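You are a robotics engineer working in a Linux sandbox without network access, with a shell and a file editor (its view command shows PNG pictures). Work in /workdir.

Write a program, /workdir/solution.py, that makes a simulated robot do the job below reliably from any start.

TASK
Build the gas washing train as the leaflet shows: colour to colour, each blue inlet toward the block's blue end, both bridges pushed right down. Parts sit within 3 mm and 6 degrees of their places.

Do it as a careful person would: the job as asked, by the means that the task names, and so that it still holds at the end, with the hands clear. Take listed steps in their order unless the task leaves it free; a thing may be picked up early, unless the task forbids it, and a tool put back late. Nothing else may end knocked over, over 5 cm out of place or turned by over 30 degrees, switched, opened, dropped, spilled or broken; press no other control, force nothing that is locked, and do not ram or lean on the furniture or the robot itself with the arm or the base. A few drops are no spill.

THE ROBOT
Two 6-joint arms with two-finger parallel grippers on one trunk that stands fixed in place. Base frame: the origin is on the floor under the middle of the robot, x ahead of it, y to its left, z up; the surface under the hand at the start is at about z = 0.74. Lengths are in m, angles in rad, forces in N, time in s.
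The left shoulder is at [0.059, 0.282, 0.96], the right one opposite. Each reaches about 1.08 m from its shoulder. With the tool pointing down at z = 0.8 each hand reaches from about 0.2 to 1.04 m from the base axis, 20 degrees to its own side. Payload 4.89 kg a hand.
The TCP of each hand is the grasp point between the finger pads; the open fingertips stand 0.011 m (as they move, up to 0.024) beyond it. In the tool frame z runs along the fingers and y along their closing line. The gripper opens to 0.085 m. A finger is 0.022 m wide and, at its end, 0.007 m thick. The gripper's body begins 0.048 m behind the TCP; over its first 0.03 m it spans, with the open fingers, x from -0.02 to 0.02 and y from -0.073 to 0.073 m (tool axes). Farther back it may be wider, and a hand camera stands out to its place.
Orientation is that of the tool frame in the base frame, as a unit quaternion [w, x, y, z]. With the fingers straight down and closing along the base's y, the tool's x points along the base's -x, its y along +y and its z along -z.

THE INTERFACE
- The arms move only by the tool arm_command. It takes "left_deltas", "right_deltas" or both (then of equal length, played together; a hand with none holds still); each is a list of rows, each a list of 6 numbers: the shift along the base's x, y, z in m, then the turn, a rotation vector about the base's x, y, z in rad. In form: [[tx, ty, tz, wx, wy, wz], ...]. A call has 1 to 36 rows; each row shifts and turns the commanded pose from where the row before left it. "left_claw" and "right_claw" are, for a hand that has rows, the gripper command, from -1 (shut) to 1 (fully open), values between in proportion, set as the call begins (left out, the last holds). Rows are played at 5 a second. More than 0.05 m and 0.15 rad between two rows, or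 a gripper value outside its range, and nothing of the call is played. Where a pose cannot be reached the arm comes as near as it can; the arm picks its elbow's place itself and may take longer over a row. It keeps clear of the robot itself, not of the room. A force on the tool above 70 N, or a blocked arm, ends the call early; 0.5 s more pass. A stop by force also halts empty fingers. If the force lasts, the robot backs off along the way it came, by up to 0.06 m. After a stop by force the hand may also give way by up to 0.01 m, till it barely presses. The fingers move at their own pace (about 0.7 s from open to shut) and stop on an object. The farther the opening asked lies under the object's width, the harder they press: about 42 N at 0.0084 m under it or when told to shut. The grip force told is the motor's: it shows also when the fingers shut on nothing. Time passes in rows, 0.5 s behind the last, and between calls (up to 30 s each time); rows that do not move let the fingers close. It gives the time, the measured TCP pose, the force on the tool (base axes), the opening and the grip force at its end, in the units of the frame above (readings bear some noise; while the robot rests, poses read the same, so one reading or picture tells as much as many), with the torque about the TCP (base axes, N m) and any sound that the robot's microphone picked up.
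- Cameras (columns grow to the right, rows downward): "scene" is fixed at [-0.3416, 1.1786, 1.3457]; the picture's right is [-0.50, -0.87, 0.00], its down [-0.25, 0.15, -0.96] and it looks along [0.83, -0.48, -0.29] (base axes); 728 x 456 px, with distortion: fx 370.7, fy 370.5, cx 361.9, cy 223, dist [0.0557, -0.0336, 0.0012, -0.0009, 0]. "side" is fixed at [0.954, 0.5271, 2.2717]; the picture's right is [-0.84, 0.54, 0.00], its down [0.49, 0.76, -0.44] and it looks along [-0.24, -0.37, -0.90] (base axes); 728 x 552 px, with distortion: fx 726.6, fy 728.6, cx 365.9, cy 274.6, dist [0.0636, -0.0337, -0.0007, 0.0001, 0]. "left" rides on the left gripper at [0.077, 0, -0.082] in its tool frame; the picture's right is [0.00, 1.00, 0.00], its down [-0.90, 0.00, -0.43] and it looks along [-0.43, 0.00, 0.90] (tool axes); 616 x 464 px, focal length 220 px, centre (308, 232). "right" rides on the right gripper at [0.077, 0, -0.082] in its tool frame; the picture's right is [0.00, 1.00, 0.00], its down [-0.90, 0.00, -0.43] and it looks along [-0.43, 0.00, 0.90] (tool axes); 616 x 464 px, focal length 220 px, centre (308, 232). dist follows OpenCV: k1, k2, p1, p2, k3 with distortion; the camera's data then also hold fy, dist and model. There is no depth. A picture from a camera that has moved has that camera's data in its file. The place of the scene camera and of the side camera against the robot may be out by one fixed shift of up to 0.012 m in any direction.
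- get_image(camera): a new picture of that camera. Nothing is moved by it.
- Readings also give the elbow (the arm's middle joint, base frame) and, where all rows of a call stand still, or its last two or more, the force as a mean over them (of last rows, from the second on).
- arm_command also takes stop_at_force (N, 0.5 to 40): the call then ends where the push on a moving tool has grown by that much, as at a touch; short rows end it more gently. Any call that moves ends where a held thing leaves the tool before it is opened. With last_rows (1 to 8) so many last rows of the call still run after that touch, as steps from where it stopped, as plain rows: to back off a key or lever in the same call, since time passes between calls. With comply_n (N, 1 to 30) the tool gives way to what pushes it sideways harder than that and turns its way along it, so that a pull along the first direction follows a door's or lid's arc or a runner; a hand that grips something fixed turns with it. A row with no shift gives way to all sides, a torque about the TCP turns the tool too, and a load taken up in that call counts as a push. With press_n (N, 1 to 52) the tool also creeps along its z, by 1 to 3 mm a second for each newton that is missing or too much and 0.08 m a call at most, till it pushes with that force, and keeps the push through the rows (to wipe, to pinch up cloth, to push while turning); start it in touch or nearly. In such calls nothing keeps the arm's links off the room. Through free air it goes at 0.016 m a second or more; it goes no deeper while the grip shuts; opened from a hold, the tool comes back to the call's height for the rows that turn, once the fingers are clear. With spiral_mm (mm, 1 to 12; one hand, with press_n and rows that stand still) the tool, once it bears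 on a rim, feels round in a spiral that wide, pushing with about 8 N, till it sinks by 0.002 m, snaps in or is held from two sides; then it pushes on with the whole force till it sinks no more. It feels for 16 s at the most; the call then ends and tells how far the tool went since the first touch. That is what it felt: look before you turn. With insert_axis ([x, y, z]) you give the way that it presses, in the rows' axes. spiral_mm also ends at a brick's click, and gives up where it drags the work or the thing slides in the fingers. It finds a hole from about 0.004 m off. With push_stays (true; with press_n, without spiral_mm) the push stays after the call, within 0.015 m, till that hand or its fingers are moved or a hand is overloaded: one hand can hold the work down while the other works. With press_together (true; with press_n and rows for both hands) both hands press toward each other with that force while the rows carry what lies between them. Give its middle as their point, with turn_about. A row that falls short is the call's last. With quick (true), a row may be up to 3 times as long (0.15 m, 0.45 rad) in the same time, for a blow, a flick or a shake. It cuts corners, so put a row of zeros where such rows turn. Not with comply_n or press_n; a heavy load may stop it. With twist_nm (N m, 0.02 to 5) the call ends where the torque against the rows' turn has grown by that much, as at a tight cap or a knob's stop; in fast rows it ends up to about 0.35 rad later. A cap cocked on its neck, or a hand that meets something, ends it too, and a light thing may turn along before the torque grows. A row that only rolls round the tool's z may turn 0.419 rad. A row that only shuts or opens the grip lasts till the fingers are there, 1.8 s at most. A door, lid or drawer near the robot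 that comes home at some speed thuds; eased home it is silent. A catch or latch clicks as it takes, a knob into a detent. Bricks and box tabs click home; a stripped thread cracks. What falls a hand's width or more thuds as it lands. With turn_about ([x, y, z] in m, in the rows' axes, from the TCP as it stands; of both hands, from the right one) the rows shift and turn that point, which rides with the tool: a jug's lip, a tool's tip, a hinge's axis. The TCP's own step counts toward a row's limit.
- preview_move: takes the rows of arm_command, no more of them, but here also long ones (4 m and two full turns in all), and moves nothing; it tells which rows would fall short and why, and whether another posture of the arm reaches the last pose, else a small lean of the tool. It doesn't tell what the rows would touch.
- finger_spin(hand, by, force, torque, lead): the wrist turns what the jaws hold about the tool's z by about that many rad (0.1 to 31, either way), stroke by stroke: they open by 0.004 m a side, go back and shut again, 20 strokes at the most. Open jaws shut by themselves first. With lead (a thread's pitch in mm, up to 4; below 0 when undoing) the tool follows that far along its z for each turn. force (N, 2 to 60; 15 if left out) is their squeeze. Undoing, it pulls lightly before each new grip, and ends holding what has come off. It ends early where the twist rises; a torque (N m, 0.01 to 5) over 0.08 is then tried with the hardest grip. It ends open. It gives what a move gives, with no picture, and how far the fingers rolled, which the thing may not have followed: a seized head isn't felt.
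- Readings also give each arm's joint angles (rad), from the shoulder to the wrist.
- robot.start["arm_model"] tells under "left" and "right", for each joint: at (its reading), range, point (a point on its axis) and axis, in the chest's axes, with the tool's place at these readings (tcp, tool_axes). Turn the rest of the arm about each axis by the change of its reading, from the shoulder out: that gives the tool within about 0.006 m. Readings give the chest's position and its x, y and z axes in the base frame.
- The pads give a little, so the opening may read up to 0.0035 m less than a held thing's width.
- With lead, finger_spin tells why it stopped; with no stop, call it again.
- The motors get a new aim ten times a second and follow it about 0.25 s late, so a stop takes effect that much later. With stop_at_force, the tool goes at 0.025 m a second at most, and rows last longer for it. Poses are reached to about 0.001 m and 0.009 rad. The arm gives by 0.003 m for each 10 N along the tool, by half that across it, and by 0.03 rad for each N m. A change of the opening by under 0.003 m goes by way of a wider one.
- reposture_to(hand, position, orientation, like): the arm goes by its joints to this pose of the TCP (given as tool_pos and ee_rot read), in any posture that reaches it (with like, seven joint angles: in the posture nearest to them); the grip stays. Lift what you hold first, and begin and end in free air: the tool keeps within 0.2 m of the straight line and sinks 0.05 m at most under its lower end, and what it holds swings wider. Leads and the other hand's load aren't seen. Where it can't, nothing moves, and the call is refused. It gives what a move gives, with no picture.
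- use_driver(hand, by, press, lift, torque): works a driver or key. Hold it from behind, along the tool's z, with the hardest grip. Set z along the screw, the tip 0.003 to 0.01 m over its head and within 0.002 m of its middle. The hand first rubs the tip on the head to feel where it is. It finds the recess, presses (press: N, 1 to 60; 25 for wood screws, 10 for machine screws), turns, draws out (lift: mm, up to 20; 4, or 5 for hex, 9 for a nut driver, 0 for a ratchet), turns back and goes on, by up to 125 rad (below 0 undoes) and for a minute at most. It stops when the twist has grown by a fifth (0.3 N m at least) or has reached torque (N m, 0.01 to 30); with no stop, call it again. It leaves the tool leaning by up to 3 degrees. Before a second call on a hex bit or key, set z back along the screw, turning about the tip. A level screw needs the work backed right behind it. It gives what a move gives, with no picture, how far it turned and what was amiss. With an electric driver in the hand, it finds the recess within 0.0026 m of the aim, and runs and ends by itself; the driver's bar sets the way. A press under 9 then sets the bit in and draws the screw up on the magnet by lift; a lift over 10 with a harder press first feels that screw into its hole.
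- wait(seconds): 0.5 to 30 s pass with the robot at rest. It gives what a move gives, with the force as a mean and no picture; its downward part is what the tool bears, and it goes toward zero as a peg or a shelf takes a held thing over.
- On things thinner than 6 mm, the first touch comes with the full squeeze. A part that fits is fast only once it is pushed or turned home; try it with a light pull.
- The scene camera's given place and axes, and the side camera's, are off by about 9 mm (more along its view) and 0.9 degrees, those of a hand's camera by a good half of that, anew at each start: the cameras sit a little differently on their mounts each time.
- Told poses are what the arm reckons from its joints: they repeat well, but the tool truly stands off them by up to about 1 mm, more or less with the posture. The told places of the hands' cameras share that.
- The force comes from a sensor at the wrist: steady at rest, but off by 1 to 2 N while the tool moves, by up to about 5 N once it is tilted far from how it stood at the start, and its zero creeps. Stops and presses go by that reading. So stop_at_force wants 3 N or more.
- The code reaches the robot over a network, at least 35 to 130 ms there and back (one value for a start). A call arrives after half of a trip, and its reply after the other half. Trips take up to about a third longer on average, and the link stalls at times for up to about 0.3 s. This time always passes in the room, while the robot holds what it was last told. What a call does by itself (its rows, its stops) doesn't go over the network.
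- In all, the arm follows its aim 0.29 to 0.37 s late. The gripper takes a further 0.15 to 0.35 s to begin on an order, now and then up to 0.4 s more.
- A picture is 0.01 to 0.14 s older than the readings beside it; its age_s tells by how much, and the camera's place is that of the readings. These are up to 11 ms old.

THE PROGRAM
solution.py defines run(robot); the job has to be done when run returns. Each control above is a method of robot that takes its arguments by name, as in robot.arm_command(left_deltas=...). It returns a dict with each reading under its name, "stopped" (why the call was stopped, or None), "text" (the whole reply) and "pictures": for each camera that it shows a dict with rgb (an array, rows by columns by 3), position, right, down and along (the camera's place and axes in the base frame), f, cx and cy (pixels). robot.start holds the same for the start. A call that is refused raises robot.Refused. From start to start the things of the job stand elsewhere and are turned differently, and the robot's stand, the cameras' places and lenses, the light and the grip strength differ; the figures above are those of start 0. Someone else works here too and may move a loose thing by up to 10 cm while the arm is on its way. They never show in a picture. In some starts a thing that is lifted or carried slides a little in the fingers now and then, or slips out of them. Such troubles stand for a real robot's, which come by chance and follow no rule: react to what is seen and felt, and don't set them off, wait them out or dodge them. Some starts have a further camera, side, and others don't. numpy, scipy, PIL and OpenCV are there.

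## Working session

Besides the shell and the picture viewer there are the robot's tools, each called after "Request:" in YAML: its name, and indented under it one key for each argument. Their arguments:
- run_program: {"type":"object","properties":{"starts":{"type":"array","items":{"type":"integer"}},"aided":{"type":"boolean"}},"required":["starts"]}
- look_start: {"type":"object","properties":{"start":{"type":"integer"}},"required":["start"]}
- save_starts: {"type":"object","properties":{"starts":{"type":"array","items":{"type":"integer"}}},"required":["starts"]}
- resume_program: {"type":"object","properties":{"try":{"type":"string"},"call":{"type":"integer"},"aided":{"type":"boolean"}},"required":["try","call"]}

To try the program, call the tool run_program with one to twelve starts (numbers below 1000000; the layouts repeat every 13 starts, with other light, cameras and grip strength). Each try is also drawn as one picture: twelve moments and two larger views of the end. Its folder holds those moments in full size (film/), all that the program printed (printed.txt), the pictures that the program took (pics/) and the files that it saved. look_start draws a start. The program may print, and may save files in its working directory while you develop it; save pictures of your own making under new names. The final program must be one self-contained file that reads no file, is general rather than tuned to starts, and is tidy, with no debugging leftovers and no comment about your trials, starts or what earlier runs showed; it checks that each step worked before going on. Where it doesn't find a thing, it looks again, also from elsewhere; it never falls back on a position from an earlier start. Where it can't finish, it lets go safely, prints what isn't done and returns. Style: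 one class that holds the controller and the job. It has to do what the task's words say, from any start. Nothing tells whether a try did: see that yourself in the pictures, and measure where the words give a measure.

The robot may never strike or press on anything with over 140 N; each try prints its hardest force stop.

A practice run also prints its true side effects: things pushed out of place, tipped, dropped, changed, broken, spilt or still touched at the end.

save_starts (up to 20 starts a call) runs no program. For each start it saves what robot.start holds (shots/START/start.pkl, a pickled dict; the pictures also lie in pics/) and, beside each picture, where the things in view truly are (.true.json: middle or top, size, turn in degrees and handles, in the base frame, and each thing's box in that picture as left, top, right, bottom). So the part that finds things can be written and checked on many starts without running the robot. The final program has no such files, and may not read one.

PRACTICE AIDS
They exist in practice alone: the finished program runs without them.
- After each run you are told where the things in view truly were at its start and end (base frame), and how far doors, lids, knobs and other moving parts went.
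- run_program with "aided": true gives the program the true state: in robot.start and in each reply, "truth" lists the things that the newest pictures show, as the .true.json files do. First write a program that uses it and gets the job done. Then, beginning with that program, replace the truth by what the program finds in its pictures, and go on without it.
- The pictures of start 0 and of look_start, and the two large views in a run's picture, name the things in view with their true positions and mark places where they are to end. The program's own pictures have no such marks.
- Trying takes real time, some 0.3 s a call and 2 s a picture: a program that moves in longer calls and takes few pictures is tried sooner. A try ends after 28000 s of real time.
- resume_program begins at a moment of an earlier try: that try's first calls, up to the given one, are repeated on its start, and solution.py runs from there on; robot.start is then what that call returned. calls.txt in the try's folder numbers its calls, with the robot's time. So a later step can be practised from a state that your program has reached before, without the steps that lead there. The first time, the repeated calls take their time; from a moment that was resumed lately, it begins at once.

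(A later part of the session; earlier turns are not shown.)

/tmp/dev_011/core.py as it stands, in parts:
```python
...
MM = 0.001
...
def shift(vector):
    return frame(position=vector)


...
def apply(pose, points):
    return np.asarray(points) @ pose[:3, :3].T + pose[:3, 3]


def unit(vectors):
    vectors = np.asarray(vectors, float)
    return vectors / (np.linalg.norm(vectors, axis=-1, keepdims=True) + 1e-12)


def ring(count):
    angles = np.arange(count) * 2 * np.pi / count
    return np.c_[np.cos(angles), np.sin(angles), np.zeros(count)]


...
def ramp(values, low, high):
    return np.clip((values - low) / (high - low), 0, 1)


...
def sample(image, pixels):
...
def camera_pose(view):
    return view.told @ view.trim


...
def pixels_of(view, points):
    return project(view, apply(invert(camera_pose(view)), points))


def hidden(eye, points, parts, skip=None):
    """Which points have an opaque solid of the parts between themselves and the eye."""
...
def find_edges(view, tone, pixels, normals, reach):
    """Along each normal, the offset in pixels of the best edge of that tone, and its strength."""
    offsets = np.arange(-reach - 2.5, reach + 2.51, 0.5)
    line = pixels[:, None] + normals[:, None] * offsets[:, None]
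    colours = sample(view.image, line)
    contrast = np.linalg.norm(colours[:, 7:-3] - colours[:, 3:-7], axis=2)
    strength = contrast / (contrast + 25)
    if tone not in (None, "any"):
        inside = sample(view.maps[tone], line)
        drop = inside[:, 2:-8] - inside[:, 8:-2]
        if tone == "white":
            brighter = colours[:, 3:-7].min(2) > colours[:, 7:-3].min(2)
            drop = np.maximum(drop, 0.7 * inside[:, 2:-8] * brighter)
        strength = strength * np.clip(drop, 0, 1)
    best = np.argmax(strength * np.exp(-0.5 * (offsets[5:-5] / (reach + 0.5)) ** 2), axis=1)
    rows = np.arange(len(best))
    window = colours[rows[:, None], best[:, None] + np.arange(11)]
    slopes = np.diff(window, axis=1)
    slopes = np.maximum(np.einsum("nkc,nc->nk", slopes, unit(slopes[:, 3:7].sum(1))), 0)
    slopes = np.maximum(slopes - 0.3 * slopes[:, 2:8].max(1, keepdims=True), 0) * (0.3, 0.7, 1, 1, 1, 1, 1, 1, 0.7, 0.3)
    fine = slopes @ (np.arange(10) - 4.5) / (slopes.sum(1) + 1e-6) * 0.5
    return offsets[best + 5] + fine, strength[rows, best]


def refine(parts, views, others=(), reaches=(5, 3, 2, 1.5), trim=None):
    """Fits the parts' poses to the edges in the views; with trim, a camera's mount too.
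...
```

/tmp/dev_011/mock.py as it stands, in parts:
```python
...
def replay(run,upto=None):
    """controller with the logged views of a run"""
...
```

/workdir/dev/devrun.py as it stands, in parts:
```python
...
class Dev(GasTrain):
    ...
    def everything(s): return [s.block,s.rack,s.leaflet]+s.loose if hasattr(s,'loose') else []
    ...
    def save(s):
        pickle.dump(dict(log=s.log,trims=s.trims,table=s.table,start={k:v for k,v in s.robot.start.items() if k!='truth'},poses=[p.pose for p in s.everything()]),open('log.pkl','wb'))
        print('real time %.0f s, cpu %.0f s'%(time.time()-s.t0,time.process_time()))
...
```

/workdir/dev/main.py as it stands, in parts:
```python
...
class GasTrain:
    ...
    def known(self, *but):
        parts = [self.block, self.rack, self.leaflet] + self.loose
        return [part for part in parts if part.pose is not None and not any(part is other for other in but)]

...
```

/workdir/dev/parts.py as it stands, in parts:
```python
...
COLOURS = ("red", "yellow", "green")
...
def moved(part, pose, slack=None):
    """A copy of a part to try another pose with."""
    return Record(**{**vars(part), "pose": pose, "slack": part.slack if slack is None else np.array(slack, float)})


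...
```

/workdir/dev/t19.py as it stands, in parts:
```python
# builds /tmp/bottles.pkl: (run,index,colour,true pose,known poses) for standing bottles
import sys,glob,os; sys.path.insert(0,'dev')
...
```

```bash
cd /workdir; cat > dev/t20.py <<'E'
# band colours against view angle
import sys; sys.path.insert(0,'dev')
from mock import *
S=pickle.load(open('/tmp/bottles.pkl','rb')); rows=[]; last=None
for run,i,k,pose in S:
    if run!=last: j=replay(run); last=run
    e=j.D['log'][i]; v=j.all[i]
    for p,q in zip(j.everything(),e['poses']): p.pose=q
    b=j.bottles[k]; t=moved(b,pose,(1.5*MM,1.5*MM,0.3*MM,0,0,0)); others=j.known(b)
    if b.pose is None: continue
    refine([t],[v],others,(3,2,1.5))
    if t.samples<10: continue
    eye=camera_pose(v)[:3,3]; out=ring(72); P=apply(t.pose,out*0.0208+b.anchor); f=np.sum(unit(eye-P)*out,1)
    m=f>0.25; m[m]=sample(v.open,pixels_of(v,P[m]))>.99
    if m.any(): m[m]=~hidden(eye,P[m],others)
    if not m.any(): continue
    c=sample(v.image,pixels_of(v,P[m])); wpx=np.linalg.norm(pixels_of(v,P[m]+Z*.00765)-pixels_of(v,P[m]-Z*.00765),axis=1)
    hsv=cv2.cvtColor(c[None].astype('f4'),cv2.COLOR_RGB2HSV)[0]
    rows.append((k,f.max(),t.support,t.samples,np.median(wpx),*np.median(np.c_[(hsv[:,0]+60)%360-60,hsv[:,1:]],0)))
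R=np.array(rows); np.save('/tmp/band.npy',R); np.set_printoptions(precision=2)
for k in range(3):
    for lo,hi in ((.25,.35),(.35,.45),(.45,.6),(.6,.8),(.8,1)):
        r=R[(R[:,0]==k)&(R[:,1]>lo)&(R[:,1]<=hi)]
        if len(r): print(COLOURS[k],lo,len(r),'sup',np.quantile(r[:,2],[.03,.15,.5]),'w',np.median(r[:,4]).round(1),'hue',np.quantile(r[:,5],[.05,.5,.95]).round(),'sat',np.quantile(r[:,6],[.05,.5]),'val',np.quantile(r[:,7],[.05,.5]).round())
E
time python3 dev/t20.py
```

```text
red 0.25 69 sup [0.   0.51 1.  ] w 4.6 hue [-10.  -3.   3.] sat [0.27 0.51] val [73. 96.]
red 0.35 51 sup [0.33 0.81 0.91] w 5.1 hue [-6.  1.  6.] sat [0.42 0.55] val [67. 86.]
red 0.45 108 sup [0.65 0.84 0.93] w 6.5 hue [-6. -0.  4.] sat [0.58 0.65] val [72. 94.]
red 0.6 105 sup [0.2  0.87 0.94] w 12.7 hue [-2.  1.  4.] sat [0.55 0.69] val [66. 95.]
red 0.8 43 sup [0.21 0.63 0.91] w 19.5 hue [-1.  1.  3.] sat [0.63 0.71] val [73. 98.]
yellow 0.25 54 sup [0.   0.12 0.85] w 5.5 hue [43. 47. 50.] sat [0.32 0.59] val [ 91. 110.]
yellow 0.35 87 sup [0.   0.53 0.86] w 5.3 hue [44. 47. 49.] sat [0.4  0.64] val [ 81. 111.]
yellow 0.45 76 sup [0.61 0.71 0.88] w 6.8 hue [46. 48. 50.] sat [0.6  0.71] val [ 93. 116.]
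yellow 0.6 92 sup [0.33 0.7  0.87] w 9.4 hue [46. 48. 50.] sat [0.54 0.76] val [ 89. 112.]
yellow 0.8 29 sup [0.   0.38 0.89] w 16.6 hue [48. 49. 57.] sat [0.14 0.8 ] val [21. 98.]
green 0.25 38 sup [0.02 0.27 0.96] w 5.8 hue [126. 140. 150.] sat [0.18 0.37] val [60. 74.]
green 0.35 40 sup [0.62 0.78 0.93] w 5.3 hue [126. 136. 149.] sat [0.29 0.42] val [57. 70.]
green 0.45 80 sup [0.69 0.79 0.91] w 6.5 hue [129. 139. 146.] sat [0.41 0.53] val [57. 66.]
green 0.6 92 sup [0.2  0.82 0.93] w 9.1 hue [114. 141. 147.] sat [0.45 0.59] val [53. 69.]
green 0.8 50 sup [0.   0.38 0.89] w 17.0 hue [ 55. 138. 145.] sat [0.15 0.57] val [24. 65.]
real	1m37.580s
user	2m0.893s
sys	0m4.561s
```

```bash
cd /workdir; cat > dev/t21.py <<'E'
# caches small test cases for band fitting: (view, pose, colour index, others)
import sys; sys.path.insert(0,'dev')
from mock import *
import core
S=pickle.load(open('/tmp/bottles.pkl','rb')); last=None
def variant(mode):
    src=open('dev/core.py').read()
    return src
DIRS={'red':(1,-.5,-.5),'yellow':(.6,.3,-.9),'green':(-.7,.85,-.15)}
def make(k0,k1):
    def find_edges(view, tone, pixels, normals, reach):
        offsets = np.arange(-reach - 2.5, reach + 2.51, 0.5)
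        line = pixels[:, None] + normals[:, None] * offsets[:, None]
        colours = sample(view.image, line)
        contrast = np.linalg.norm(colours[:, 7:-3] - colours[:, 3:-7], axis=2)
        strength = contrast / (contrast + 25)
        inside = sample(view.maps[tone], line)
        drop = inside[:, 2:-8] - inside[:, 8:-2]
        if k1:
            shares=colours/(colours.sum(2,keepdims=True)+30)
            change=shares[:,2:-8]-shares[:,8:-2]; change-=change.mean(2,keepdims=True)
            d=unit(DIRS[tone]); own=shares[:,2:-8]-shares[:,2:-8].mean(2,keepdims=True)
            drop=np.maximum(drop,ramp(change@d,k0,k1)*ramp(unit(change)@d,0.6,0.8)*ramp(unit(own)@d,0.75,0.9))
        strength = strength * np.clip(drop, 0, 1)
        best = np.argmax(strength * np.exp(-0.5 * (offsets[5:-5] / (reach + 0.5)) ** 2), axis=1)
        rows = np.arange(len(best))
        window = colours[rows[:, None], best[:, None] + np.arange(11)]
        slopes = np.diff(window, axis=1)
        slopes = np.maximum(np.einsum("nkc,nc->nk", slopes, unit(slopes[:, 3:7].sum(1))), 0)
        slopes = np.maximum(slopes - 0.3 * slopes[:, 2:8].max(1, keepdims=True), 0) * (0.3, 0.7, 1, 1, 1, 1, 1, 1, 0.7, 0.3)
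        fine = slopes @ (np.arange(10) - 4.5) / (slopes.sum(1) + 1e-6) * 0.5
        return offsets[best + 5] + fine, strength[rows, best]
    return find_edges
V={'old':make(0,0),'a':make(.02,.08),'b':make(.01,.05)}
rows=[]; rng=np.random.default_rng(0)
for run,i,k,pose in S:
    if run!=last: j=replay(run); last=run
    e=j.D['log'][i]; v=j.all[i]
    for p,q in zip(j.everything(),e['poses']): p.pose=q
    b=j.bottles[k]; others=j.known(b)
    if b.pose is None: continue
    eye=camera_pose(v)[:3,3]; f=np.max(np.sum(unit(eye-apply(pose,ring(72)*0.0208+b.anchor))*ring(72),1))
    if f>0.6: continue
    r=[k,f]; off=shift(ring(36)[rng.integers(36)]*rng.uniform(.02,.1))
    for name,fn in V.items():
        core.find_edges=fn
        t=moved(b,pose,(1.5*MM,1.5*MM,0.3*MM,0,0,0)); refine([t],[v],others,(3,2,1.5))
        w=moved(j.bottles[(k+1+i%2)%3],pose,(1.5*MM,1.5*MM,0.3*MM,0,0,0)); refine([w],[v],others,(3,2,1.5))
        u=moved(b,off@pose,b.settled); refine([u],[v],others,(4,2.5,1.5,1.5))
        r+=[t.support,w.support,u.support*(u.samples>10)*(np.linalg.norm((u.pose-pose)[:3,3])>.006),np.linalg.norm((t.pose-pose)[:2,3])*1000]
    if t.samples>=10: rows.append(r)
R=np.array(rows); np.set_printoptions(precision=2)
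for k in range(3):
    for lo,hi in ((.25,.35),(.35,.45),(.45,.6)):
        r=R[(R[:,0]==k)&(R[:,1]>lo)&(R[:,1]<=hi)]
        print(COLOURS[k],lo,len(r),*['| %s %s wrong %.2f off %.2f err %.1f'%(n,np.quantile(r[:,2+4*a],[.03,.15,.5]),r[:,3+4*a].max(),np.quantile(r[:,4+4*a],.97),np.median(r[:,5+4*a])) for a,n in enumerate(V)])
E
time python3 dev/t21.py
```

```text
red 0.25 71 | old [0.   0.55 1.  ] wrong 0.00 off 0.00 err 0.7 | a [0.91 0.95 1.  ] wrong 0.00 off 0.20 err 0.8 | b [0.89 0.94 1.  ] wrong 0.00 off 0.15 err 0.8
red 0.35 49 | old [0.29 0.81 0.92] wrong 0.00 off 0.14 err 0.9 | a [0.37 0.89 0.97] wrong 0.03 off 0.42 err 0.9 | b [0.38 0.9  0.97] wrong 0.12 off 0.38 err 0.9
red 0.45 108 | old [0.65 0.84 0.93] wrong 0.06 off 0.12 err 0.9 | a [0.77 0.9  0.98] wrong 0.28 off 0.22 err 0.9 | b [0.77 0.9  0.98] wrong 0.33 off 0.27 err 0.9
yellow 0.25 57 | old [0.   0.18 0.88] wrong 0.25 off 0.05 err 0.6 | a [0.48 0.78 0.92] wrong 0.31 off 0.26 err 0.8 | b [0.5  0.76 0.92] wrong 0.31 off 0.21 err 0.8
yellow 0.35 85 | old [0.   0.53 0.85] wrong 0.04 off 0.08 err 0.7 | a [0.59 0.87 0.94] wrong 0.12 off 0.43 err 0.8 | b [0.59 0.87 0.94] wrong 0.12 off 0.48 err 0.8
yellow 0.45 74 | old [0.61 0.71 0.88] wrong 0.15 off 0.24 err 0.8 | a [0.73 0.83 0.95] wrong 0.26 off 0.33 err 0.8 | b [0.71 0.83 0.96] wrong 0.24 off 0.34 err 0.8
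green 0.25 38 | old [0.02 0.27 0.96] wrong 0.13 off 0.00 err 0.5 | a [0.47 0.7  1.  ] wrong 0.50 off 0.00 err 0.6 | b [0.6  0.82 1.  ] wrong 0.50 off 0.10 err 0.6
green 0.35 39 | old [0.62 0.78 0.92] wrong 0.06 off 0.06 err 0.9 | a [0.8  0.86 0.95] wrong 0.03 off 0.08 err 0.9 | b [0.79 0.88 0.97] wrong 0.03 off 0.08 err 0.8
green 0.45 80 | old [0.69 0.79 0.92] wrong 0.18 off 0.12 err 1.0 | a [0.68 0.83 0.96] wrong 0.24 off 0.15 err 1.1 | b [0.7  0.86 0.96] wrong 0.24 off 0.19 err 1.1
real	1m55.720s
user	2m18.675s
sys	0m5.671s
```

```bash
cd /workdir; for r in 012_start1 012_start2; do n=$(grep -n "   left" runs/$r/notes.txt | awk '{ if ($5>15) print $1}' | head -1 | cut -d: -f1); sed -n "$((n-9)),$((n+26))p" runs/$r/notes.txt | grep -v "   block" | sed 's/  */ /g' | cut -c1-150; echo; done
```

```text
[65 p27 t164] DELIVER -2.88 [ 628.2 -250. 749. ] lean 2.107e-08
[67 p28 t172] gauge <green bottle [ 628.9 -251. 782.7] yaw 157.7 tilt 0.2 sup 1.00/39> 1.00 1.00 [ 0. -0. -0. -0. 0. -0.]
[67 p28 t172] error [-0.9 1.2 -0.7 3.7 1.9 5.1]
[69 p29 t173] gauge <green bottle [ 628.1 -250.5 782.3] yaw 157.7 tilt 0.2 sup 0.97/39> 0.97 0.97 [-0. 0. 0. -0. 0. -0.]
[69 p29 t173] error [-0.1 0.6 -0.3 3.7 1.4 5. ]
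[71 p29 t178] move 32 5 [0.6272, -0.2481, 0.8441] F [0.0, -0.6, 0.4] w 0.0412 stopped in row 14 F 
[72 p30 t178] gauge <green bottle [ 628. -248.9 769.8] yaw 157.7 tilt 0.2 sup 1.00/39> 1.00 1.00 [-0. 0. 0. -0. 0. -0.]
[72 p30 t178] left 21.13 21.13 20.89
[74 p31 t180] gauge <green bottle [ 628. -249.2 781.9] yaw 157.7 tilt 0.2 sup 1.00/39> 1.00 1.00 [ 0. -0. -0. -0. 0. -0.]
[74 p31 t180] error [-2.5 -1.6 -0. 4. 1.3 5.1]
[76 p32 t182] gauge <green bottle [ 625.4 -250.9 781.6] yaw 157.7 tilt 0.2 sup 1.00/39> 1.00 1.00 [-0. 0. 0. -0. 0. -0.]
[76 p32 t182] error [0.2 0.1 0.3 3.9 1.5 4.9]
[77 p32 t185] move 31 5 [0.6256, -0.2498, 0.8439] F [0.0, 0.1, 0.1] w 0.0412 stopped in row 13 F 
[78 p33 t185] gauge <green bottle [ 626.5 -250.3 769.7] yaw 157.6 tilt 0.4 sup 0.97/39> 0.97 0.97 [-0. 0. 0. -0. 0. -0.]
[78 p33 t185] left 20.48 20.48 20.84
[80 p34 t187] gauge <green bottle [ 625.3 -251.5 781.4] yaw 157.6 tilt 0.4 sup 1.00/39> 1.00 1.00 [ 0. -0. -0. -0. 0. -0.]
[80 p34 t187] error [5.2 2.4 0.4 7.7 0.9 5.3]
[82 p35 t188] gauge <green bottle [ 630.6 -248.5 781.1] yaw 157.6 tilt 0.4 sup 1.00/39> 1.00 1.00 [ 0. -0. -0. -0. 0. -0.]
[82 p35 t188] error [-0. -0.5 0.7 7.6 0.7 4.9]
[84 p35 t193] move 31 5 [0.6295, -0.2484, 0.8459] F [-0.7, -0.9, 0.0] w 0.0412 stopped in row 12 F 
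[85 p36 t193] gauge <green bottle [ 630. -249.5 771.3] yaw 157.6 tilt 0.5 sup 1.00/39> 1.00 1.00 [ 0. 0. 0. -0. 0. -0.]
[85 p36 t193] left 22.79 22.79 22.47
[87 p37 t194] gauge <green bottle [ 630.3 -248.8 781.1] yaw 157.6 tilt 0.5 sup 1.00/39> 1.00 1.00 [ 0. -0. -0. -0. 0. -0.]
[87 p37 t194] error [-1.7 -3.5 0.7 7.8 0.8 4.8]
[89 p38 t196] gauge <green bottle [ 628.7 -252.7 780.9] yaw 157.6 tilt 0.4 sup 1.00/39> 1.00 1.00 [ 0. -0. -0. -0. 0. -0.]
[89 p38 t196] error [0.1 0.4 0.9 7.7 0.6 5.4]
[91 p38 t200] move 31 5 [0.6276, -0.2508, 0.8447] F [-0.9, 1.2, -1.3] w 0.0412 stopped in row 12 F 
[92 p39 t200] gauge <green bottle [ 628.2 -251.5 770.3] yaw 157.6 tilt 0.2 sup 1.00/39> 1.00 1.00 [-0. 0. 0.1 -0. 0. -0. ]

[60 p26 t138] hover <green bottle [ 461.2 -151.1 740.1] yaw -0.0 tilt 0.0 sup 1.00/24> [-0.4 -0.5 0.1 0.5 -0.4 -0. ]
[62 p26 t144] move 1 None [0.4614, -0.151, 0.8141] F [0.3, 0.1, 0.3] w 0.0413 
[64 p27 t146] gauge <green bottle [ 460.5 -151.1 773.8] yaw -0.0 tilt 0.1 sup 0.68/37> 0.68 0.68 [ 0. 0. -0.3 0. 0. 0. ]
[64 p27 t146] DELIVER -2.88 [ 711.6 -234.6 749. ] lean 2.581e-08
[66 p28 t154] gauge <green bottle [ 712.3 -234.4 781.8] yaw 156.3 tilt 0.1 sup 0.61/38> 0.61 0.61 [ 0. -0. -0.3 -0. 0. 0. ]
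[66 p28 t154] error [-0.6 0.9 0.2 1.3 0.9 -0.3]
[68 p28 t158] move 31 5 [0.7114, -0.2332, 0.8444] F [0.6, -0.2, 0.6] w 0.0408 stopped in row 13 F 
[69 p29 t158] gauge <green bottle [ 711.1 -233.2 770.8] yaw 156.2 tilt 0.1 sup 0.61/38> 0.61 0.68 [ 0. -0. -0.4 -0. 0. 0. ]
[69 p29 t158] left 21.67 21.67 21.72
[71 p30 t160] gauge <green bottle [ 710.7 -233.4 781.3] yaw 156.2 tilt 0.1 sup 0.63/38> 0.63 0.63 [ 0. -0. -0.3 -0. 0. 0. ]
[71 p30 t160] error [-1.8 -0.8 0.8 1.4 0.7 -0.2]
[73 p31 t161] gauge <green bottle [ 709.2 -234.2 781.7] yaw 156.3 tilt 0.1 sup 0.63/38> 0.63 0.66 [ 0. -0. -0.3 -0. 0. 0. ]
[73 p31 t161] error [-0.4 0.1 0.4 1.5 0.7 -0.1]
[75 p31 t165] move 31 5 [0.7101, -0.2344, 0.8445] F [0.8, -0.6, 0.3] w 0.0408 stopped in row 12 F 
[76 p32 t165] gauge <green bottle [ 710.2 -234.7 770.6] yaw 156.2 tilt 0.3 sup 0.71/38> 0.61 0.71 [ 0. -0. -0.3 -0. 0. -0. ]
[76 p32 t165] left 21.8 21.8 21.52
[78 p33 t167] gauge <green bottle [ 708.8 -234.4 781.4] yaw 156.7 tilt 0.1 sup 0.68/38> 0.68 0.68 [-0. -0. 0. -0. 0. 0.]
[78 p33 t167] error [ 5. 1.7 0.8 -1.5 0.2 -7.7]
[80 p34 t169] gauge <green bottle [ 713.8 -232.2 781.5] yaw 156.7 tilt 0.1 sup 0.63/38> 0.63 0.66 [-0. -0. 0. -0. 0. 0.]
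[80 p34 t169] error [ 0. -0.5 0.6 -1.5 0.4 -7.8]
[82 p34 t173] move 31 5 [0.714, -0.2344, 0.8454] F [0.1, -0.6, 0.3] w 0.0408 stopped in row 12 F 
[83 p35 t173] gauge <green bottle [ 713.4 -234.1 771.6] yaw 156.7 tilt 0.0 sup 0.68/38> 0.68 0.71 [ 0. -0. -0.1 -0. 0. 0. ]
[83 p35 t173] left 22.26 22.26 22.51
[85 p36 t174] gauge <green bottle [ 713.8 -233.3 781.6] yaw 156.7 tilt 0.1 sup 0.63/38> 0.63 0.63 [-0. -0. 0. -0. 0. 0.]
[85 p36 t174] error [-1.8 -2.8 0.5 -1.3 0.6 -7.3]
[87 p37 t176] gauge <green bottle [ 712. -235.4 782.3] yaw 156.7 tilt 0.1 sup 0.63/38> 0.63 0.66 [ 0. 0. -0.1 -0. 0. 0. ]
[87 p37 t176] error [ 0.1 -0.5 -0.2 -1.2 0.5 -7.4]
[89 p37 t180] move 32 5 [0.7122, -0.2359, 0.8443] F [0.1, 0.6, 0.3] w 0.0408 stopped in row 13 F 
[90 p38 t180] gauge <green bottle [ 711.8 -235.7 770.3] yaw 156.7 tilt 0.1 sup 0.68/38> 0.68 0.63 [ 0. -0. 0. -0. -0. 0.]
```

```bash
cd /workdir; for r in 012_start1 012_start2 012_start3 011_start12 011_start7 011_start2 011_start0; do echo $r; grep "DELIVER\|   left\|PLAN" runs/$r/notes.txt | head -14 | sed 's/  */ /g' | cut -c1-110 | awk '/head/{exit} {print}'; done; grep -A14 "p39 t200\] gauge" runs/012_start1/notes.txt | grep -v block | sed 's/  */ /g' | cut -c1-150
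```

```text
012_start1
[22 p12 t63] PLAN <red bottle [ 838.3 -356. 740. ] yaw 0.0 tilt 0.0 sup 0.00/0> right -2.88 0.4697 lean 0 2.58
[28 p14 t75] DELIVER -2.88 [ 507. -158.6 749. ] lean 1.49e-08
[35 p17 t93] left -1.751 -1.751 -0.9424
[41 p19 t102] PLAN <yellow bottle [468.7 -10.7 739.8] yaw -0.0 tilt 0.0 sup 0.00/0> right -2.88 0.4697 lean 0 
[47 p21 t119] DELIVER -2.88 [ 567.2 -204.3 749. ] lean 2.107e-08
[53 p23 t137] left -1.1 -1.1 -0.8825
[59 p25 t147] PLAN <green bottle [543.1 -33.2 739.8] yaw -0.0 tilt 0.0 sup 0.00/0> right -2.88 0.4697 lean 0 2
[65 p27 t164] DELIVER -2.88 [ 628.2 -250. 749. ] lean 2.107e-08
[72 p30 t178] left 21.13 21.13 20.89
[78 p33 t185] left 20.48 20.48 20.84
[85 p36 t193] left 22.79 22.79 22.47
[92 p39 t200] left 21.61 21.61 21.5
[99 p42 t208] left 22 22 22.42
[106 p45 t215] left 25.24 25.24 24.56
012_start2
[22 p12 t61] PLAN <red bottle [ 625.1 -306.5 739.8] yaw 0.0 tilt 0.0 sup 0.00/0> right -2.88 0.4697 lean 0 0
[28 p14 t73] DELIVER -2.88 [ 592.2 -139.2 749. ] lean 0
[35 p17 t89] left 0.7002 0.7002 0.3204
[41 p19 t98] PLAN <yellow bottle [491. -26.4 739.9] yaw 0.0 tilt 0.0 sup 0.00/0> right -1.833 0.4697 lean 0 0
[47 p21 t111] DELIVER 3.095e-17 [ 652. -186.6 749. ] lean 0
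[52 p23 t124] left 0.5546 0.5546 0.2941
[58 p25 t133] PLAN <green bottle [ 461.5 -150.7 740.1] yaw -0.0 tilt 0.0 sup 0.00/0> right -2.88 0.4697 lean 0
[64 p27 t146] DELIVER -2.88 [ 711.6 -234.6 749. ] lean 2.581e-08
[69 p29 t158] left 21.67 21.67 21.72
[76 p32 t165] left 21.8 21.8 21.52
[83 p35 t173] left 22.26 22.26 22.51
[90 p38 t180] left 21.06 21.06 21.13
[97 p41 t188] left 23.54 23.54 22.9
[103 p44 t194] left 24.81 24.81 25.26
012_start3
[22 p12 t63] PLAN <red bottle [ 796.1 -286.4 739.9] yaw 0.0 tilt 0.0 sup 0.00/0> right -1.151e-17 0.4697 lean 
[28 p14 t76] DELIVER -1.151e-17 [ 649.9 -202.8 749. ] lean 0
[35 p17 t93] left 0.6456 0.6456 1.069
[41 p19 t105] PLAN <yellow bottle [668.6 218.5 740. ] yaw 0.0 tilt 0.0 sup 0.00/0> right -2.88 0.4697 lean 0 0
[47 p21 t120] DELIVER -2.88 [ 581.8 -168.6 749. ] lean 0
[54 p24 t136] left 0.1221 0.1221 0.7091
[60 p26 t146] PLAN <green bottle [441.1 -32.9 739.9] yaw 0.0 tilt 0.0 sup 0.00/0> right -1.309 0.4697 lean 0 1
[67 p28 t166] DELIVER -2.88 [ 511.6 -136.4 749. ] lean 0
[72 p30 t178] left 1.229 1.229 1.268
011_start12
[22 p12 t63] PLAN <red bottle [ 299.1 -660.3 740.1] yaw 0.0 tilt 0.0 sup 0.00/0> right -2.88 0.4697 lean 0 0
[28 p14 t79] DELIVER -2.88 [ 386.6 -426. 749. ] lean 0.0007565
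[34 p16 t95] left 0.2684
[40 p18 t105] PLAN <yellow bottle [ 290.4 -589.2 740. ] yaw -0.0 tilt 0.0 sup 0.00/0> right -1.309 0.4697 lean
[46 p20 t116] DELIVER 0.2618 [ 394.2 -501.6 749. ] lean 0.0009766
[52 p22 t130] left -0.4839
[58 p24 t140] PLAN <green bottle [ 306.1 -301. 739.9] yaw 0.0 tilt 0.0 sup 0.00/0> right -2.88 0.4697 lean 0 0
[64 p26 t155] DELIVER -0.7854 [ 399.3 -577.9 749. ] lean 0.0007408
[69 p27 t174] left 0.7103
011_start7
[22 p12 t61] PLAN <red bottle [ 475.8 -766. 739.9] yaw -0.0 tilt 0.0 sup 0.00/0> right -1.309 0.4697 lean 0 1.
[29 p14 t82] DELIVER -1.309 [ 413. -645.7 749. ] lean 0.01938
[33 p15 t94] left 0.7711
[39 p17 t104] PLAN <yellow bottle [ 417.7 -394.5 740. ] yaw -0.0 tilt 0.0 sup 0.00/0> right -1.309 0.4697 lean
[45 p19 t116] DELIVER -1.571 [ 419.3 -568.9 749. ] lean 0.01304
[51 p21 t129] left 0.7938
[57 p23 t138] PLAN <green bottle [ 327.6 -390. 739.9] yaw -0.0 tilt 0.0 sup 0.00/0> right 2.094 0.4901 lean 0 
[63 p25 t150] DELIVER -2.618 [ 425.5 -493.8 749. ] lean 0.02742
[70 p27 t172] left 3.3
[71 p27 t174] left 16 3.2
[72 p27 t177] left 25 2.6
[108 p41 t256] left 1.7
[109 p41 t258] left 16 1.7
[110 p41 t261] left 25 -3.7
011_start2
[22 p12 t60] PLAN <red bottle [ 625.1 -306.5 739.9] yaw -0.0 tilt 0.0 sup 0.00/0> right -2.88 0.4697 lean 0 2.
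[28 p14 t72] DELIVER 1.833 [ 592.3 -139.3 749. ] lean 0.02137
[34 p16 t86] left 0.5529
[40 p18 t95] PLAN <yellow bottle [491.9 -26.7 739.9] yaw -0.0 tilt 0.0 sup 0.00/0> right -1.309 0.4697 lean 0 
[46 p20 t108] DELIVER -1.571 [ 652.7 -187.2 749. ] lean 0.0004075
[50 p21 t124] left -0.1872
[56 p23 t133] PLAN <green bottle [ 461.5 -151.3 739.9] yaw 0.0 tilt 0.0 sup 0.00/0> right -2.88 0.4697 lean 0 
[62 p25 t146] DELIVER 1.833 [ 711.7 -234.9 749. ] lean 0.02571
[66 p26 t155] left 20.84
[67 p26 t158] left 16 20.64
[68 p26 t163] left 25 7.844
[73 p28 t175] left -3.362
[136 p57 t347] PLAN <green bottle [ 709.5 -234.6 745.8] yaw -0.0 tilt 0.0 sup 0.00/0> right -1.001e-16 0.4697 
[157 p67 t410] PLAN <green bottle [ 710.7 -237.1 745.8] yaw -0.0 tilt 0.0 sup 0.00/0> right -2.88 0.4697 lean 
011_start0
[22 p12 t59] PLAN <red bottle [ 841.3 -289.6 739.9] yaw 0.0 tilt 0.0 sup 0.00/0> right -2.88 0.4697 lean 0 1.4
[28 p14 t72] DELIVER 0.7854 [547.5 -66. 749. ] lean 0.000186
[34 p16 t86] left 0.9358
[40 p18 t95] PLAN <yellow bottle [452.9 -92.5 740. ] yaw -0.0 tilt 0.0 sup 0.00/0> right 2.094 0.4697 lean 0 0
[46 p20 t111] DELIVER 2.88 [ 600.1 -122. 749.1] lean 0.0006693
[50 p21 t126] left 0.9943
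[56 p23 t136] PLAN <green bottle [ 570.9 -223.1 740. ] yaw -0.0 tilt 0.0 sup 0.00/0> right -2.88 0.4697 lean 0
[63 p25 t156] DELIVER -0.5236 [ 652.3 -174.9 749.1] lean 0.02402
[69 p27 t176] left 0.03835
[92 p39 t200] gauge <green bottle [ 628.2 -251.5 770.3] yaw 157.6 tilt 0.2 sup 1.00/39> 1.00 1.00 [-0. 0. 0.1 -0. 0. -0. ]
[92 p39 t200] left 21.61 21.61 21.5
[94 p40 t202] gauge <green bottle [ 629. -252.6 781.4] yaw 157.6 tilt 0.4 sup 1.00/39> 1.00 1.00 [-0. 0. 0. 0. 0. -0.]
[94 p40 t202] error [-1.7 5.3 0.3 7.7 0.9 5.2]
[96 p41 t204] gauge <green bottle [ 627.5 -246.6 781.1] yaw 157.7 tilt 0.4 sup 1.00/39> 1.00 1.00 [-0. 0. 0. -0. 0. -0.]
[96 p41 t204] error [-0.1 -0.6 0.6 7.5 0.8 4.9]
[98 p41 t208] move 31 5 [0.6269, -0.2471, 0.8455] F [0.5, -1.4, 0.3] w 0.0412 stopped in row 12 F 
[99 p42 t208] gauge <green bottle [ 627.4 -248.1 771.2] yaw 157.6 tilt 0.6 sup 1.00/39> 1.00 1.00 [-0. 0. 0. -0. 0. -0.]
[99 p42 t208] left 22 22 22.42
[101 p43 t210] gauge <green bottle [ 626.7 -247.4 782. ] yaw 157.6 tilt 0.4 sup 1.00/39> 1.00 1.00 [-0. 0. 0. -0. 0. -0.]
[101 p43 t210] error [-3.7 -4.1 -0.2 7.6 0.7 5.3]
[103 p44 t211] gauge <green bottle [ 623.3 -251.4 782.2] yaw 157.6 tilt 0.4 sup 1.00/39> 1.00 1.00 [-0. 0. 0. -0. 0. -0.]
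```

```bash
cd /workdir; for r in 012_start1 012_start2; do awk '/left 2[45]\./{f=1} f{print; n++} n>42{exit}' runs/$r/notes.txt | grep -v "   block\|found\|standing\|gauge" | sed 's/  */ /g' | cut -c1-150; echo; done
```

```text
[106 p45 t215] left 25.24 25.24 24.56
[108 p46 t217] error [10.4 3.3 0.5 7.7 0.4 5.2]
[110 p47 t218] error [-0.6 0.3 -0.1 7.6 0.5 4.8]
[112 p47 t222] move 32 5 [0.6327, -0.2466, 0.8483] F [0.0, -0.1, 0.6] w 0.0412 stopped in row 10 F 
[113 p48 t222] left 25.79 25.79 25.1
[114 p48 t224] SETBACK the green bottle does not go in
[115 p48 t225] move 1 None [0.6326, -0.2466, 0.8553] F [-0.6, -0.2, -1.5] w 0.0412 
[132 p56 t266] DELIVER 0.2618 [ 628.1 -250.3 749. ] lean 0
[134 p57 t283] error [-0.5 0.2 -0.3 -0.7 2.6 -1.2]
[136 p57 t288] move 32 5 [0.6276, -0.2505, 0.8441] F [0.2, -0.5, 0.6] w 0.0412 stopped in row 14 F 
[137 p58 t288] left 20.82 20.82 20.5
[139 p59 t290] error [ 2.4 1.7 0.2 -1.2 2.5 -0.7]
[141 p60 t291] error [-0.3 -0. -0.3 -0.9 2.7 -0.9]
[143 p60 t295] move 32 5 [0.6295, -0.2491, 0.8451] F [-1.3, -0.8, 0.6] w 0.0412 stopped in row 12 F 
[144 p61 t295] left 21.57 21.57 21.5
[146 p62 t297] error [-4.6 -1.4 -0.2 -1.1 2.6 -0.7]
[148 p63 t299] error [-0.2 -0.1 -0.1 -1.2 2.6 -0.8]

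[103 p44 t194] left 24.81 24.81 25.26
[105 p45 t196] error [ 9.9 3.1 -0.1 -1.6 0.7 -7.6]
[107 p46 t198] error [ 0.3 0.4 -0.7 -1.7 0.4 -7.8]
[109 p46 t202] move 32 5 [0.7174, -0.2321, 0.8482] F [0.2, -0.3, 0.5] w 0.0403 stopped in row 11 F 
[110 p47 t202] left 25.49 25.49 25.25
[111 p47 t203] SETBACK the green bottle does not go in
[112 p47 t204] move 1 None [0.7175, -0.232, 0.8566] F [0.5, -0.1, -1.1] w 0.0403 
[129 p55 t244] DELIVER 0.2618 [ 711. -234.3 749. ] lean 0
[131 p56 t261] error [-0.1 -0.8 6. -1.1 2.1 2.5]
[133 p57 t263] error [-0.2 -0.8 0. -1.3 2. 2.8]
[135 p57 t271] move 31 5 [0.7117, -0.2358, 0.8295] F [0.7, -0.4, 1.0] w 0.04 stopped in row 31 F 
[136 p58 t271] left 1.184 1.184 0.9552
[137 p58 t272] move 1 None [0.7117, -0.2358, 0.8295] F [0.7, -0.5, 0.0] w 0.0515 
[140 p59 t278] measure <green bottle [ 711.7 -235.8 749. ] yaw -23.6 tilt 0.0 sup 0.84/43>
[144 p61 t288] measure <red head [778.1 151.9 757.1] yaw -130.3 tilt 79.2 sup 0.84/252>
[144 p61 t288] PLAN <red head [778.1 151.9 757.1] yaw -130.3 tilt 79.2 sup 0.00/0> right 2.93e-18 2.391 lean 0.08452 1.309
[146 p62 t293] hover <red head [778.8 152. 757.2] yaw -130.3 tilt 79.3 sup 0.92/170> [ 0.7 0.1 0.1 0.1 0.1 -0.1]
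[148 p62 t299] move 1 None [0.7858, 0.1417, 0.7773] F [0.4, -0.6, 0.5] w 0.0333 
[150 p63 t302] DELIVER 2.93e-18 [ 592.1 -139.8 854.7] lean 1.31
[153 p64 t311] host <red bottle [ 592.2 -138.8 749. ] yaw 156.3 tilt 0.0 sup 0.24/25> [ 0. 0. 0. -0. 0. -0.]
```

```bash
cd /workdir; cat > /tmp/a.py <<'E'
import sys; sys.path.insert(0,'dev')
from mock import *
for run,rng in (('012_start1',(29,30,32,33,35,36,38,39,41,42,57,58,60,61,63,64,65,66,67,68,69,70,71)),('012_start2',(28,29,31,32,34,35,37,38,40,41,57,58,59))):
    D=pickle.load(open(f'runs/{run}/log.pkl','rb'))
    for i in rng:
        e=D['log'][i]; T={t['name']:t for t in e['reading']['truth']}
        g=T.get('green banded gas bottle'); b=T.get('bottle block')
        print(i,g and (g['centre'],g['tilt'],g['yaw']),b and (b['centre'],b['yaw']),e['reading']['right_tool_pos'])
    print(g)
E
python3 /tmp/a.py; grep "   left" runs/012_start1/notes.txt | sed -n 9,16p
```

```text
29 ([0.628, -0.25, 0.835], 0, -67.0) ([0.565, -0.203, 0.757], -37.0) [0.6276, -0.2493, 0.8567]
30 ([0.628, -0.249, 0.823], 0, -67.0) ([0.565, -0.203, 0.757], -37.0) [0.6272, -0.2481, 0.8441]
32 ([0.625, -0.25, 0.834], 0, -67.0) ([0.565, -0.203, 0.757], -37.0) [0.6248, -0.2501, 0.8561]
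33 ([0.626, -0.25, 0.822], 0, -67.0) ([0.565, -0.203, 0.757], -37.0) [0.6256, -0.2498, 0.8439]
35 ([0.63, -0.248, 0.834], 1, -67.0) ([0.565, -0.203, 0.757], -37.0) [0.6301, -0.2476, 0.8554]
36 ([0.63, -0.249, 0.824], 1, -67.0) ([0.565, -0.203, 0.757], -37.0) [0.6295, -0.2484, 0.8459]
38 ([0.628, -0.252, 0.834], 1, -67.0) ([0.565, -0.203, 0.757], -37.0) [0.6283, -0.2516, 0.8552]
39 ([0.628, -0.251, 0.823], 0, -67.0) ([0.565, -0.203, 0.757], -37.0) [0.6276, -0.2508, 0.8447]
41 ([0.627, -0.246, 0.834], 1, -67.0) ([0.565, -0.203, 0.757], -37.0) [0.6267, -0.2455, 0.8556]
42 ([0.627, -0.247, 0.824], 1, -67.0) ([0.565, -0.203, 0.757], -37.0) [0.6269, -0.2471, 0.8455]
57 ([0.627, -0.25, 0.835], 0, 114.0) ([0.565, -0.203, 0.757], -37.0) [0.6282, -0.2496, 0.8568]
58 ([0.627, -0.251, 0.823], 0, 114.0) ([0.565, -0.203, 0.757], -37.0) [0.6276, -0.2505, 0.8441]
60 ([0.63, -0.249, 0.835], 0, 114.0) ([0.565, -0.203, 0.757], -37.0) [0.6305, -0.2486, 0.8568]
61 ([0.629, -0.25, 0.824], 0, 114.0) ([0.565, -0.203, 0.757], -37.0) [0.6295, -0.2491, 0.8451]
63 ([0.624, -0.251, 0.835], 0, 114.0) ([0.565, -0.203, 0.757], -37.0) [0.6248, -0.2502, 0.8568]
64 ([0.626, -0.25, 0.823], 0, 114.0) ([0.565, -0.203, 0.757], -37.0) [0.6263, -0.2495, 0.8444]
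65 ([0.624, -0.251, 0.836], 0, 114.0) ([0.565, -0.203, 0.757], -37.0) [0.6249, -0.2501, 0.8571]
66 ([0.627, -0.247, 0.836], 0, 114.0) ([0.565, -0.203, 0.757], -37.0) [0.6273, -0.2469, 0.8573]
67 ([0.627, -0.248, 0.824], 1, 114.0) ([0.565, -0.203, 0.757], -37.0) [0.627, -0.2475, 0.8452]
68 ([0.626, -0.247, 0.835], 0, 114.0) ([0.565, -0.203, 0.757], -37.0) [0.6263, -0.2468, 0.8565]
69 ([0.628, -0.253, 0.835], 0, 114.0) ([0.565, -0.203, 0.757], -37.0) [0.6284, -0.252, 0.8568]
70 ([0.627, -0.251, 0.823], 0, 114.0) ([0.565, -0.203, 0.757], -37.0) [0.6279, -0.2512, 0.8449]
71 ([0.628, -0.253, 0.836], 0, 114.0) ([0.565, -0.203, 0.757], -37.0) [0.6286, -0.2525, 0.8578]
{'name': 'green banded gas bottle', 'centre': [0.628, -0.253, 0.836], 'size': [0.042, 0.042, 0.105], 'yaw': 114.0, 'tilt': 0, 'foot_top_z': [0.783, 0.889]}
28 ([0.713, -0.235, 0.834], 0, -2.0) ([0.651, -0.186, 0.757], -39.0) [0.7124, -0.2345, 0.8555]
29 ([0.712, -0.234, 0.823], 0, -2.0) ([0.651, -0.186, 0.757], -39.0) [0.7114, -0.2332, 0.8444]
31 ([0.71, -0.235, 0.834], 0, -2.0) ([0.651, -0.186, 0.757], -39.0) [0.7095, -0.2343, 0.8556]
32 ([0.71, -0.235, 0.823], 1, -2.0) ([0.651, -0.186, 0.757], -39.0) [0.7101, -0.2344, 0.8445]
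34 ([0.714, -0.233, 0.833], 0, -2.0) ([0.651, -0.186, 0.757], -39.0) [0.7144, -0.2325, 0.8554]
35 ([0.714, -0.235, 0.824], 0, -2.0) ([0.651, -0.186, 0.757], -39.0) [0.714, -0.2344, 0.8454]
37 ([0.713, -0.236, 0.835], 0, -2.0) ([0.651, -0.186, 0.757], -39.0) [0.7125, -0.2357, 0.8567]
38 ([0.712, -0.236, 0.822], 0, -2.0) ([0.651, -0.186, 0.757], -39.0) [0.7122, -0.2359, 0.8443]
40 ([0.711, -0.231, 0.835], 0, -2.0) ([0.651, -0.186, 0.757], -39.0) [0.7107, -0.2312, 0.8566]
41 ([0.712, -0.232, 0.824], 0, -2.0) ([0.651, -0.186, 0.757], -39.0) [0.7121, -0.2321, 0.8459]
57 ([0.712, -0.235, 0.834], 1, -179.0) ([0.651, -0.186, 0.757], -39.0) [0.7114, -0.2344, 0.8616]
58 ([0.712, -0.236, 0.802], 0, -179.0) ([0.651, -0.186, 0.757], -39.0) [0.7117, -0.2358, 0.8295]
59 ([0.712, -0.236, 0.801], 0, -179.0) ([0.651, -0.186, 0.757], -39.0) [0.7435, -0.2075, 0.9353]
{'name': 'green banded gas bottle', 'centre': [0.712, -0.236, 0.801], 'size': [0.042, 0.042, 0.105], 'yaw': -179.0, 'tilt': 0, 'foot_top_z': [0.749, 0.854]}
[113 p48 t222]    left 25.79 25.79 25.1
[137 p58 t288]    left 20.82 20.82 20.5
[144 p61 t295]    left 21.57 21.57 21.5
[150 p64 t302]    left 20.66 20.66 20.67
[157 p67 t310]    left 21.9 21.9 21.95
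[163 p70 t317]    left 21.52 21.52 21.53
[170 p73 t324]    left 24.66 24.66 24.37
[176 p76 t330]    left 24.38 24.38 24.56
```

```bash
cd /workdir; awk '/\[176 p76/{f=1} f{print; n++} n>75{exit}' runs/012_start1/notes.txt | grep -v "   block\|found\|standing\|gauge" | sed 's/  */ /g' | cut -c1-150; for r in 012_start1 012_start2 012_start3 011_start12 011_start7 011_start2 011_start0; do echo $r $(grep "move 1 None" runs/$r/notes.txt | awk '{for(i=1;i<=NF;i++) if($i=="w") print $(i+1)}' | head -5); done
```

```text
[176 p76 t330] left 24.38 24.38 24.56
[177 p76 t332] SETBACK the green bottle does not go in
[178 p76 t333] move 1 None [0.6224, -0.2509, 0.856] F [-0.4, 0.2, -0.9] w 0.0412 
[195 p84 t372] DELIVER None [785.4 -77.6 740. ] lean 0
[199 p85 t397] move 35 3 [0.7857, -0.078, 0.8141] F [0.0, -0.3, 0.3] w 0.0412 stopped in row 14 F 
[200 p85 t399] move 1 None [0.7858, -0.078, 0.8141] F [-0.3, -0.4, -0.1] w 0.0517 
[203 p86 t404] measure <green bottle [786.6 -78.3 740. ] yaw 120.0 tilt 0.0 sup 0.95/43>
[203 p86 t404] PLAN <green bottle [786.6 -78.3 740. ] yaw 120.0 tilt 0.0 sup 0.00/0> right -2.88 0.4697 lean 0 0
[205 p87 t407] hover <green bottle [786.7 -78.3 740. ] yaw 120.0 tilt 0.0 sup 1.00/27> [ 0.1 0. 0. -0. 0. -0. ]
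[207 p87 t414] move 1 None [0.7865, -0.0774, 0.8146] F [-0.4, -0.6, 0.0] w 0.0412 
[209 p88 t416] DELIVER 0.2618 [ 628.2 -250.1 749. ] lean 0
[211 p89 t423] error [-0.4 0.3 -0.3 1.4 -4.7 -3.1]
[213 p89 t431] move 32 5 [0.6285, -0.249, 0.8234] F [-0.4, -0.5, 0.8] w 0.0412 stopped in row 32 F 
[214 p90 t431] left -0.8491 -0.8491 -0.9134
[215 p90 t433] move 1 None [0.6284, -0.249, 0.8235] F [-0.5, -0.7, 0.0] w 0.0517 
[218 p91 t439] measure <green bottle [ 628.1 -249.2 749. ] yaw -22.1 tilt 0.0 sup 0.93/44>
[222 p93 t447] measure <red head [650. -23.9 756.6] yaw -23.9 tilt 89.5 sup 0.81/235>
[222 p93 t447] PLAN <red head [650. -23.9 756.6] yaw -23.9 tilt 89.5 sup 0.00/0> right None 4.466 lean 0.06855 0.06795
[224 p94 t456] hover <red head [649.8 -24. 756.6] yaw -23.9 tilt 89.5 sup 0.79/193> [-0.2 -0. -0. -0.1 0.2 -0.3]
[226 p94 t461] move 1 None [0.6364, -0.0557, 0.776] F [-0.7, -0.3, 0.6] w 0.0059 
[228 p95 t464] DELIVER None [ 784.7 -209.6 756.8] lean 0.06926
[233 p96 t482] move 35 3 [0.7819, -0.1743, 0.7758] F [-0.1, 0.1, 0.2] w 0.0059 stopped in row 14 F 
[234 p96 t483] move 1 None [0.7819, -0.1743, 0.7758] F [-0.5, -0.2, -0.1] w 0.016 
[239 p98 t494] measure <red head [ 785.3 -209.4 757.1] yaw -174.5 tilt 89.7 sup 0.84/232>
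[239 p98 t494] PLAN <red head [ 785.3 -209.4 757.1] yaw -174.5 tilt 89.7 sup 0.00/0> right -1.43e-17 2.354 lean 0.2573 1.309
[241 p99 t499] hover <red head [ 785.2 -209.2 756.9] yaw -174.5 tilt 89.7 sup 0.92/165> [-0.1 0.2 -0.3 -0. -0.1 -0.1]
[243 p99 t505] move 1 None [0.7861, -0.2245, 0.7748] F [-0.3, -2.2, 0.6] w 0.0331 
[245 p100 t507] DELIVER -1.43e-17 [ 506.8 -158.2 854.7] lean 1.308
[247 p101 t516] host <red bottle [ 506.8 -158.7 749. ] yaw 158.1 tilt 0.0 sup 0.97/31> [-0.2 0. -0. -0. -0. 0. ]
[247 p101 t516] error [-0.4 0.3 -0.6 -6. 0.8 7.2]
[250 p102 t520] host <red bottle [ 507. -159.1 749.1] yaw 158.1 tilt 0.0 sup 0.31/51> [-0. -0. -0. 0. -0. 0.]
[250 p102 t520] error [-0.3 -0.7 1.2 -6. 0.2 7.2]
[253 p103 t527] left -1.3 -1.3 -0.573
[254 p103 t529] move 1 None [0.4883, -0.1596, 0.8698] F [-0.4, 0.1, -2.1] w 0.0439 
[255 p103 t531] move 17 8 [0.4663, -0.1601, 0.8741] F [0.1, 0.0, -2.6] w 0.0439 ['right hand out of reach, approached as far as the arm can: row 6 (ro
[259 p105 t542] measure <red head [ 507.1 -159.2 854.1] yaw -37.5 tilt 0.1 sup 0.87/255>
[263 p107 t554] measure <yellow head [563.7 55.4 840.1] yaw -44.6 tilt 0.5 sup 0.79/283>
[263 p107 t554] PLAN <yellow head [563.7 55.4 840.1] yaw -44.6 tilt 0.5 sup 0.00/0> right 3.633e-18 1.338 lean 0.008808 0
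[265 p108 t557] hover <yellow head [563.6 55.4 840.1] yaw -44.6 tilt 0.5 sup 0.92/137> [-0.1 0.1 0. -0. 0.1 -0.1]
[267 p108 t564] move 1 None [0.5633, 0.0566, 0.8654] F [-0.8, -0.7, 0.3] w 0.0328 
[269 p109 t569] DELIVER 3.633e-18 [ 567.7 -204.5 854.8] lean 0.001683
[271 p110 t572] host <yellow bottle [ 567. -204.9 749.1] yaw 158.0 tilt 0.0 sup 0.00/0> [0. 0. 0. 0. 0. 0.]
[271 p110 t572] error [-1.2 -0.5 -0.1 4.5 -2.8 3.3]
[273 p111 t574] host <yellow bottle [ 566.8 -204.9 749.1] yaw 157.9 tilt 0.0 sup 0.00/0> [0. 0. 0. 0. 0. 0.]
[273 p111 t574] error [-0.6 0.1 0. 4.9 -3.2 2.5]
[276 p112 t580] host <yellow bottle [ 566.5 -204.9 749. ] yaw 157.9 tilt 0.0 sup 0.04/25> [ 0. -0. -0. 0. 0. -0.]
012_start1 0.0416 0.0517 0.0416 0.0517 0.0412
012_start2 0.0403 0.0515 0.0408 0.052 0.0413
012_start3 0.0416 0.0521 0.0408 0.0521 0.0413
011_start12 0.0416 0.0403 0.04 0.0075 0.0328
011_start7 0.0412 0.0404 0.0408 0.0416 0.0336
011_start2 0.0403 0.0413 0.0413 0.0413
011_start0 0.04 0.0412 0.0412 0.0076 0.0336
```

```bash
cd /workdir; sed -n 62,76p runs/012_start1/calls.txt | cut -c1-170; cat > /tmp/a.py <<'E'
import sys; sys.path.insert(0,'dev')
from mock import *
for run,rng in (('011_start2',range(25,34)),):
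    D=pickle.load(open(f'runs/{run}/log.pkl','rb'))
    for i in rng:
        e=D['log'][i]; T={t['name']:t for t in e['reading']['truth']}
        g=T.get('green banded gas bottle'); b=T.get('bottle block')
        print(i,g and (g['centre'],g['tilt'],g['yaw']),b and (b['centre'],b['yaw']),e['reading']['right_tool_pos'])
E
python3 /tmp/a.py; grep -B3 -A8 "left 20.84" runs/011_start2/notes.txt | sed 's/  */ /g' | cut -c1-170
```

```text
62 159.8 s arm_command
63 161.9 s arm_command
64 164.2 s arm_command
65 164.3 s get_image
66 172.1 s arm_command
67 172.2 s get_image
68 173.4 s arm_command
69 173.5 s get_image
70 174.8 s arm_command
71 178.3 s arm_command
72 178.3 s get_image
73 180.2 s arm_command
74 180.3 s get_image
75 181.6 s arm_command
76 181.6 s get_image
25 ([0.462, -0.151, 0.826], 0, -164.0) ([0.651, -0.186, 0.757], -39.0) [0.4617, -0.1513, 0.8466]
26 ([0.711, -0.235, 0.835], 1, -98.0) ([0.651, -0.186, 0.757], -39.0) [0.7107, -0.2343, 0.8551]
27 ([0.71, -0.229, 0.844], 7, -93.0) ([0.652, -0.186, 0.757], -39.0) [0.7107, -0.232, 0.8558]
28 ([0.711, -0.232, 0.844], 4, -93.0) ([0.652, -0.186, 0.757], -39.0) [0.7114, -0.2356, 0.8558]
29 ([0.713, -0.235, 0.801], 0, -91.0) ([0.652, -0.186, 0.757], -39.0) [0.6906, -0.1981, 0.9319]
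30 ([0.713, -0.235, 0.801], 0, -91.0) ([0.652, -0.186, 0.757], -39.0) [0.7137, -0.2361, 0.8939]
31 ([0.713, -0.235, 0.801], 0, -91.0) ([0.652, -0.186, 0.757], -39.0) [0.7493, -0.2487, 1.0601]
32 ([0.713, -0.235, 0.801], 0, -91.0) ([0.652, -0.186, 0.757], -39.0) [0.6174, -0.257, 1.0595]
33 ([0.713, -0.235, 0.801], 0, -91.0) ([0.652, -0.186, 0.757], -39.0) [0.5453, -0.1474, 1.0602]
[64 p26 t151] block <block [ 652.5 -187.4 740. ] yaw -38.7 tilt 0.0 sup 0.90/120>
[64 p26 t151] error [ 1. -0.4 -0. -3.2 -2.8 -0.7]
[66 p26 t155] move 32 5 [0.7118, -0.2343, 0.8426] F [0.6, 0.3, 0.8] w 0.0413 stopped in row 15 F 
[66 p26 t155] left 20.84
[67 p26 t158] move 32 16 [0.7118, -0.2339, 0.8424] F [-0.9, 1.4, 1.4] w 0.0413 stopped in row 10 F 
[67 p26 t158] left 16 20.64
[68 p26 t163] move 32 25 [0.7104, -0.2319, 0.8296] F [0.8, -0.3, -1.6] w 0.0408 stopped in row 23 F 
[68 p26 t163] left 25 7.844
[70 p27 t166] gauge <green bottle [ 711.7 -236.2 783. ] yaw 66.2 tilt 3.7 sup 0.97/35> 0.51 0.97 [ 1.3 -4.2 0.2 -71.8 -20.2 0.4]
[70 p27 t166] block <block [ 652.4 -187.6 740.1] yaw -38.6 tilt 0.0 sup 0.90/122>
[70 p27 t166] error [-0. 1.1 -0.9 63.1 16.5 1.9]
[72 p28 t168] gauge <green bottle [ 711.5 -234.9 782.9] yaw 66.3 tilt 0.1 sup 0.97/36> 0.97 0.97 [ 0.1 0. 0.5 -3.1 -1.3 -0. ]
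```

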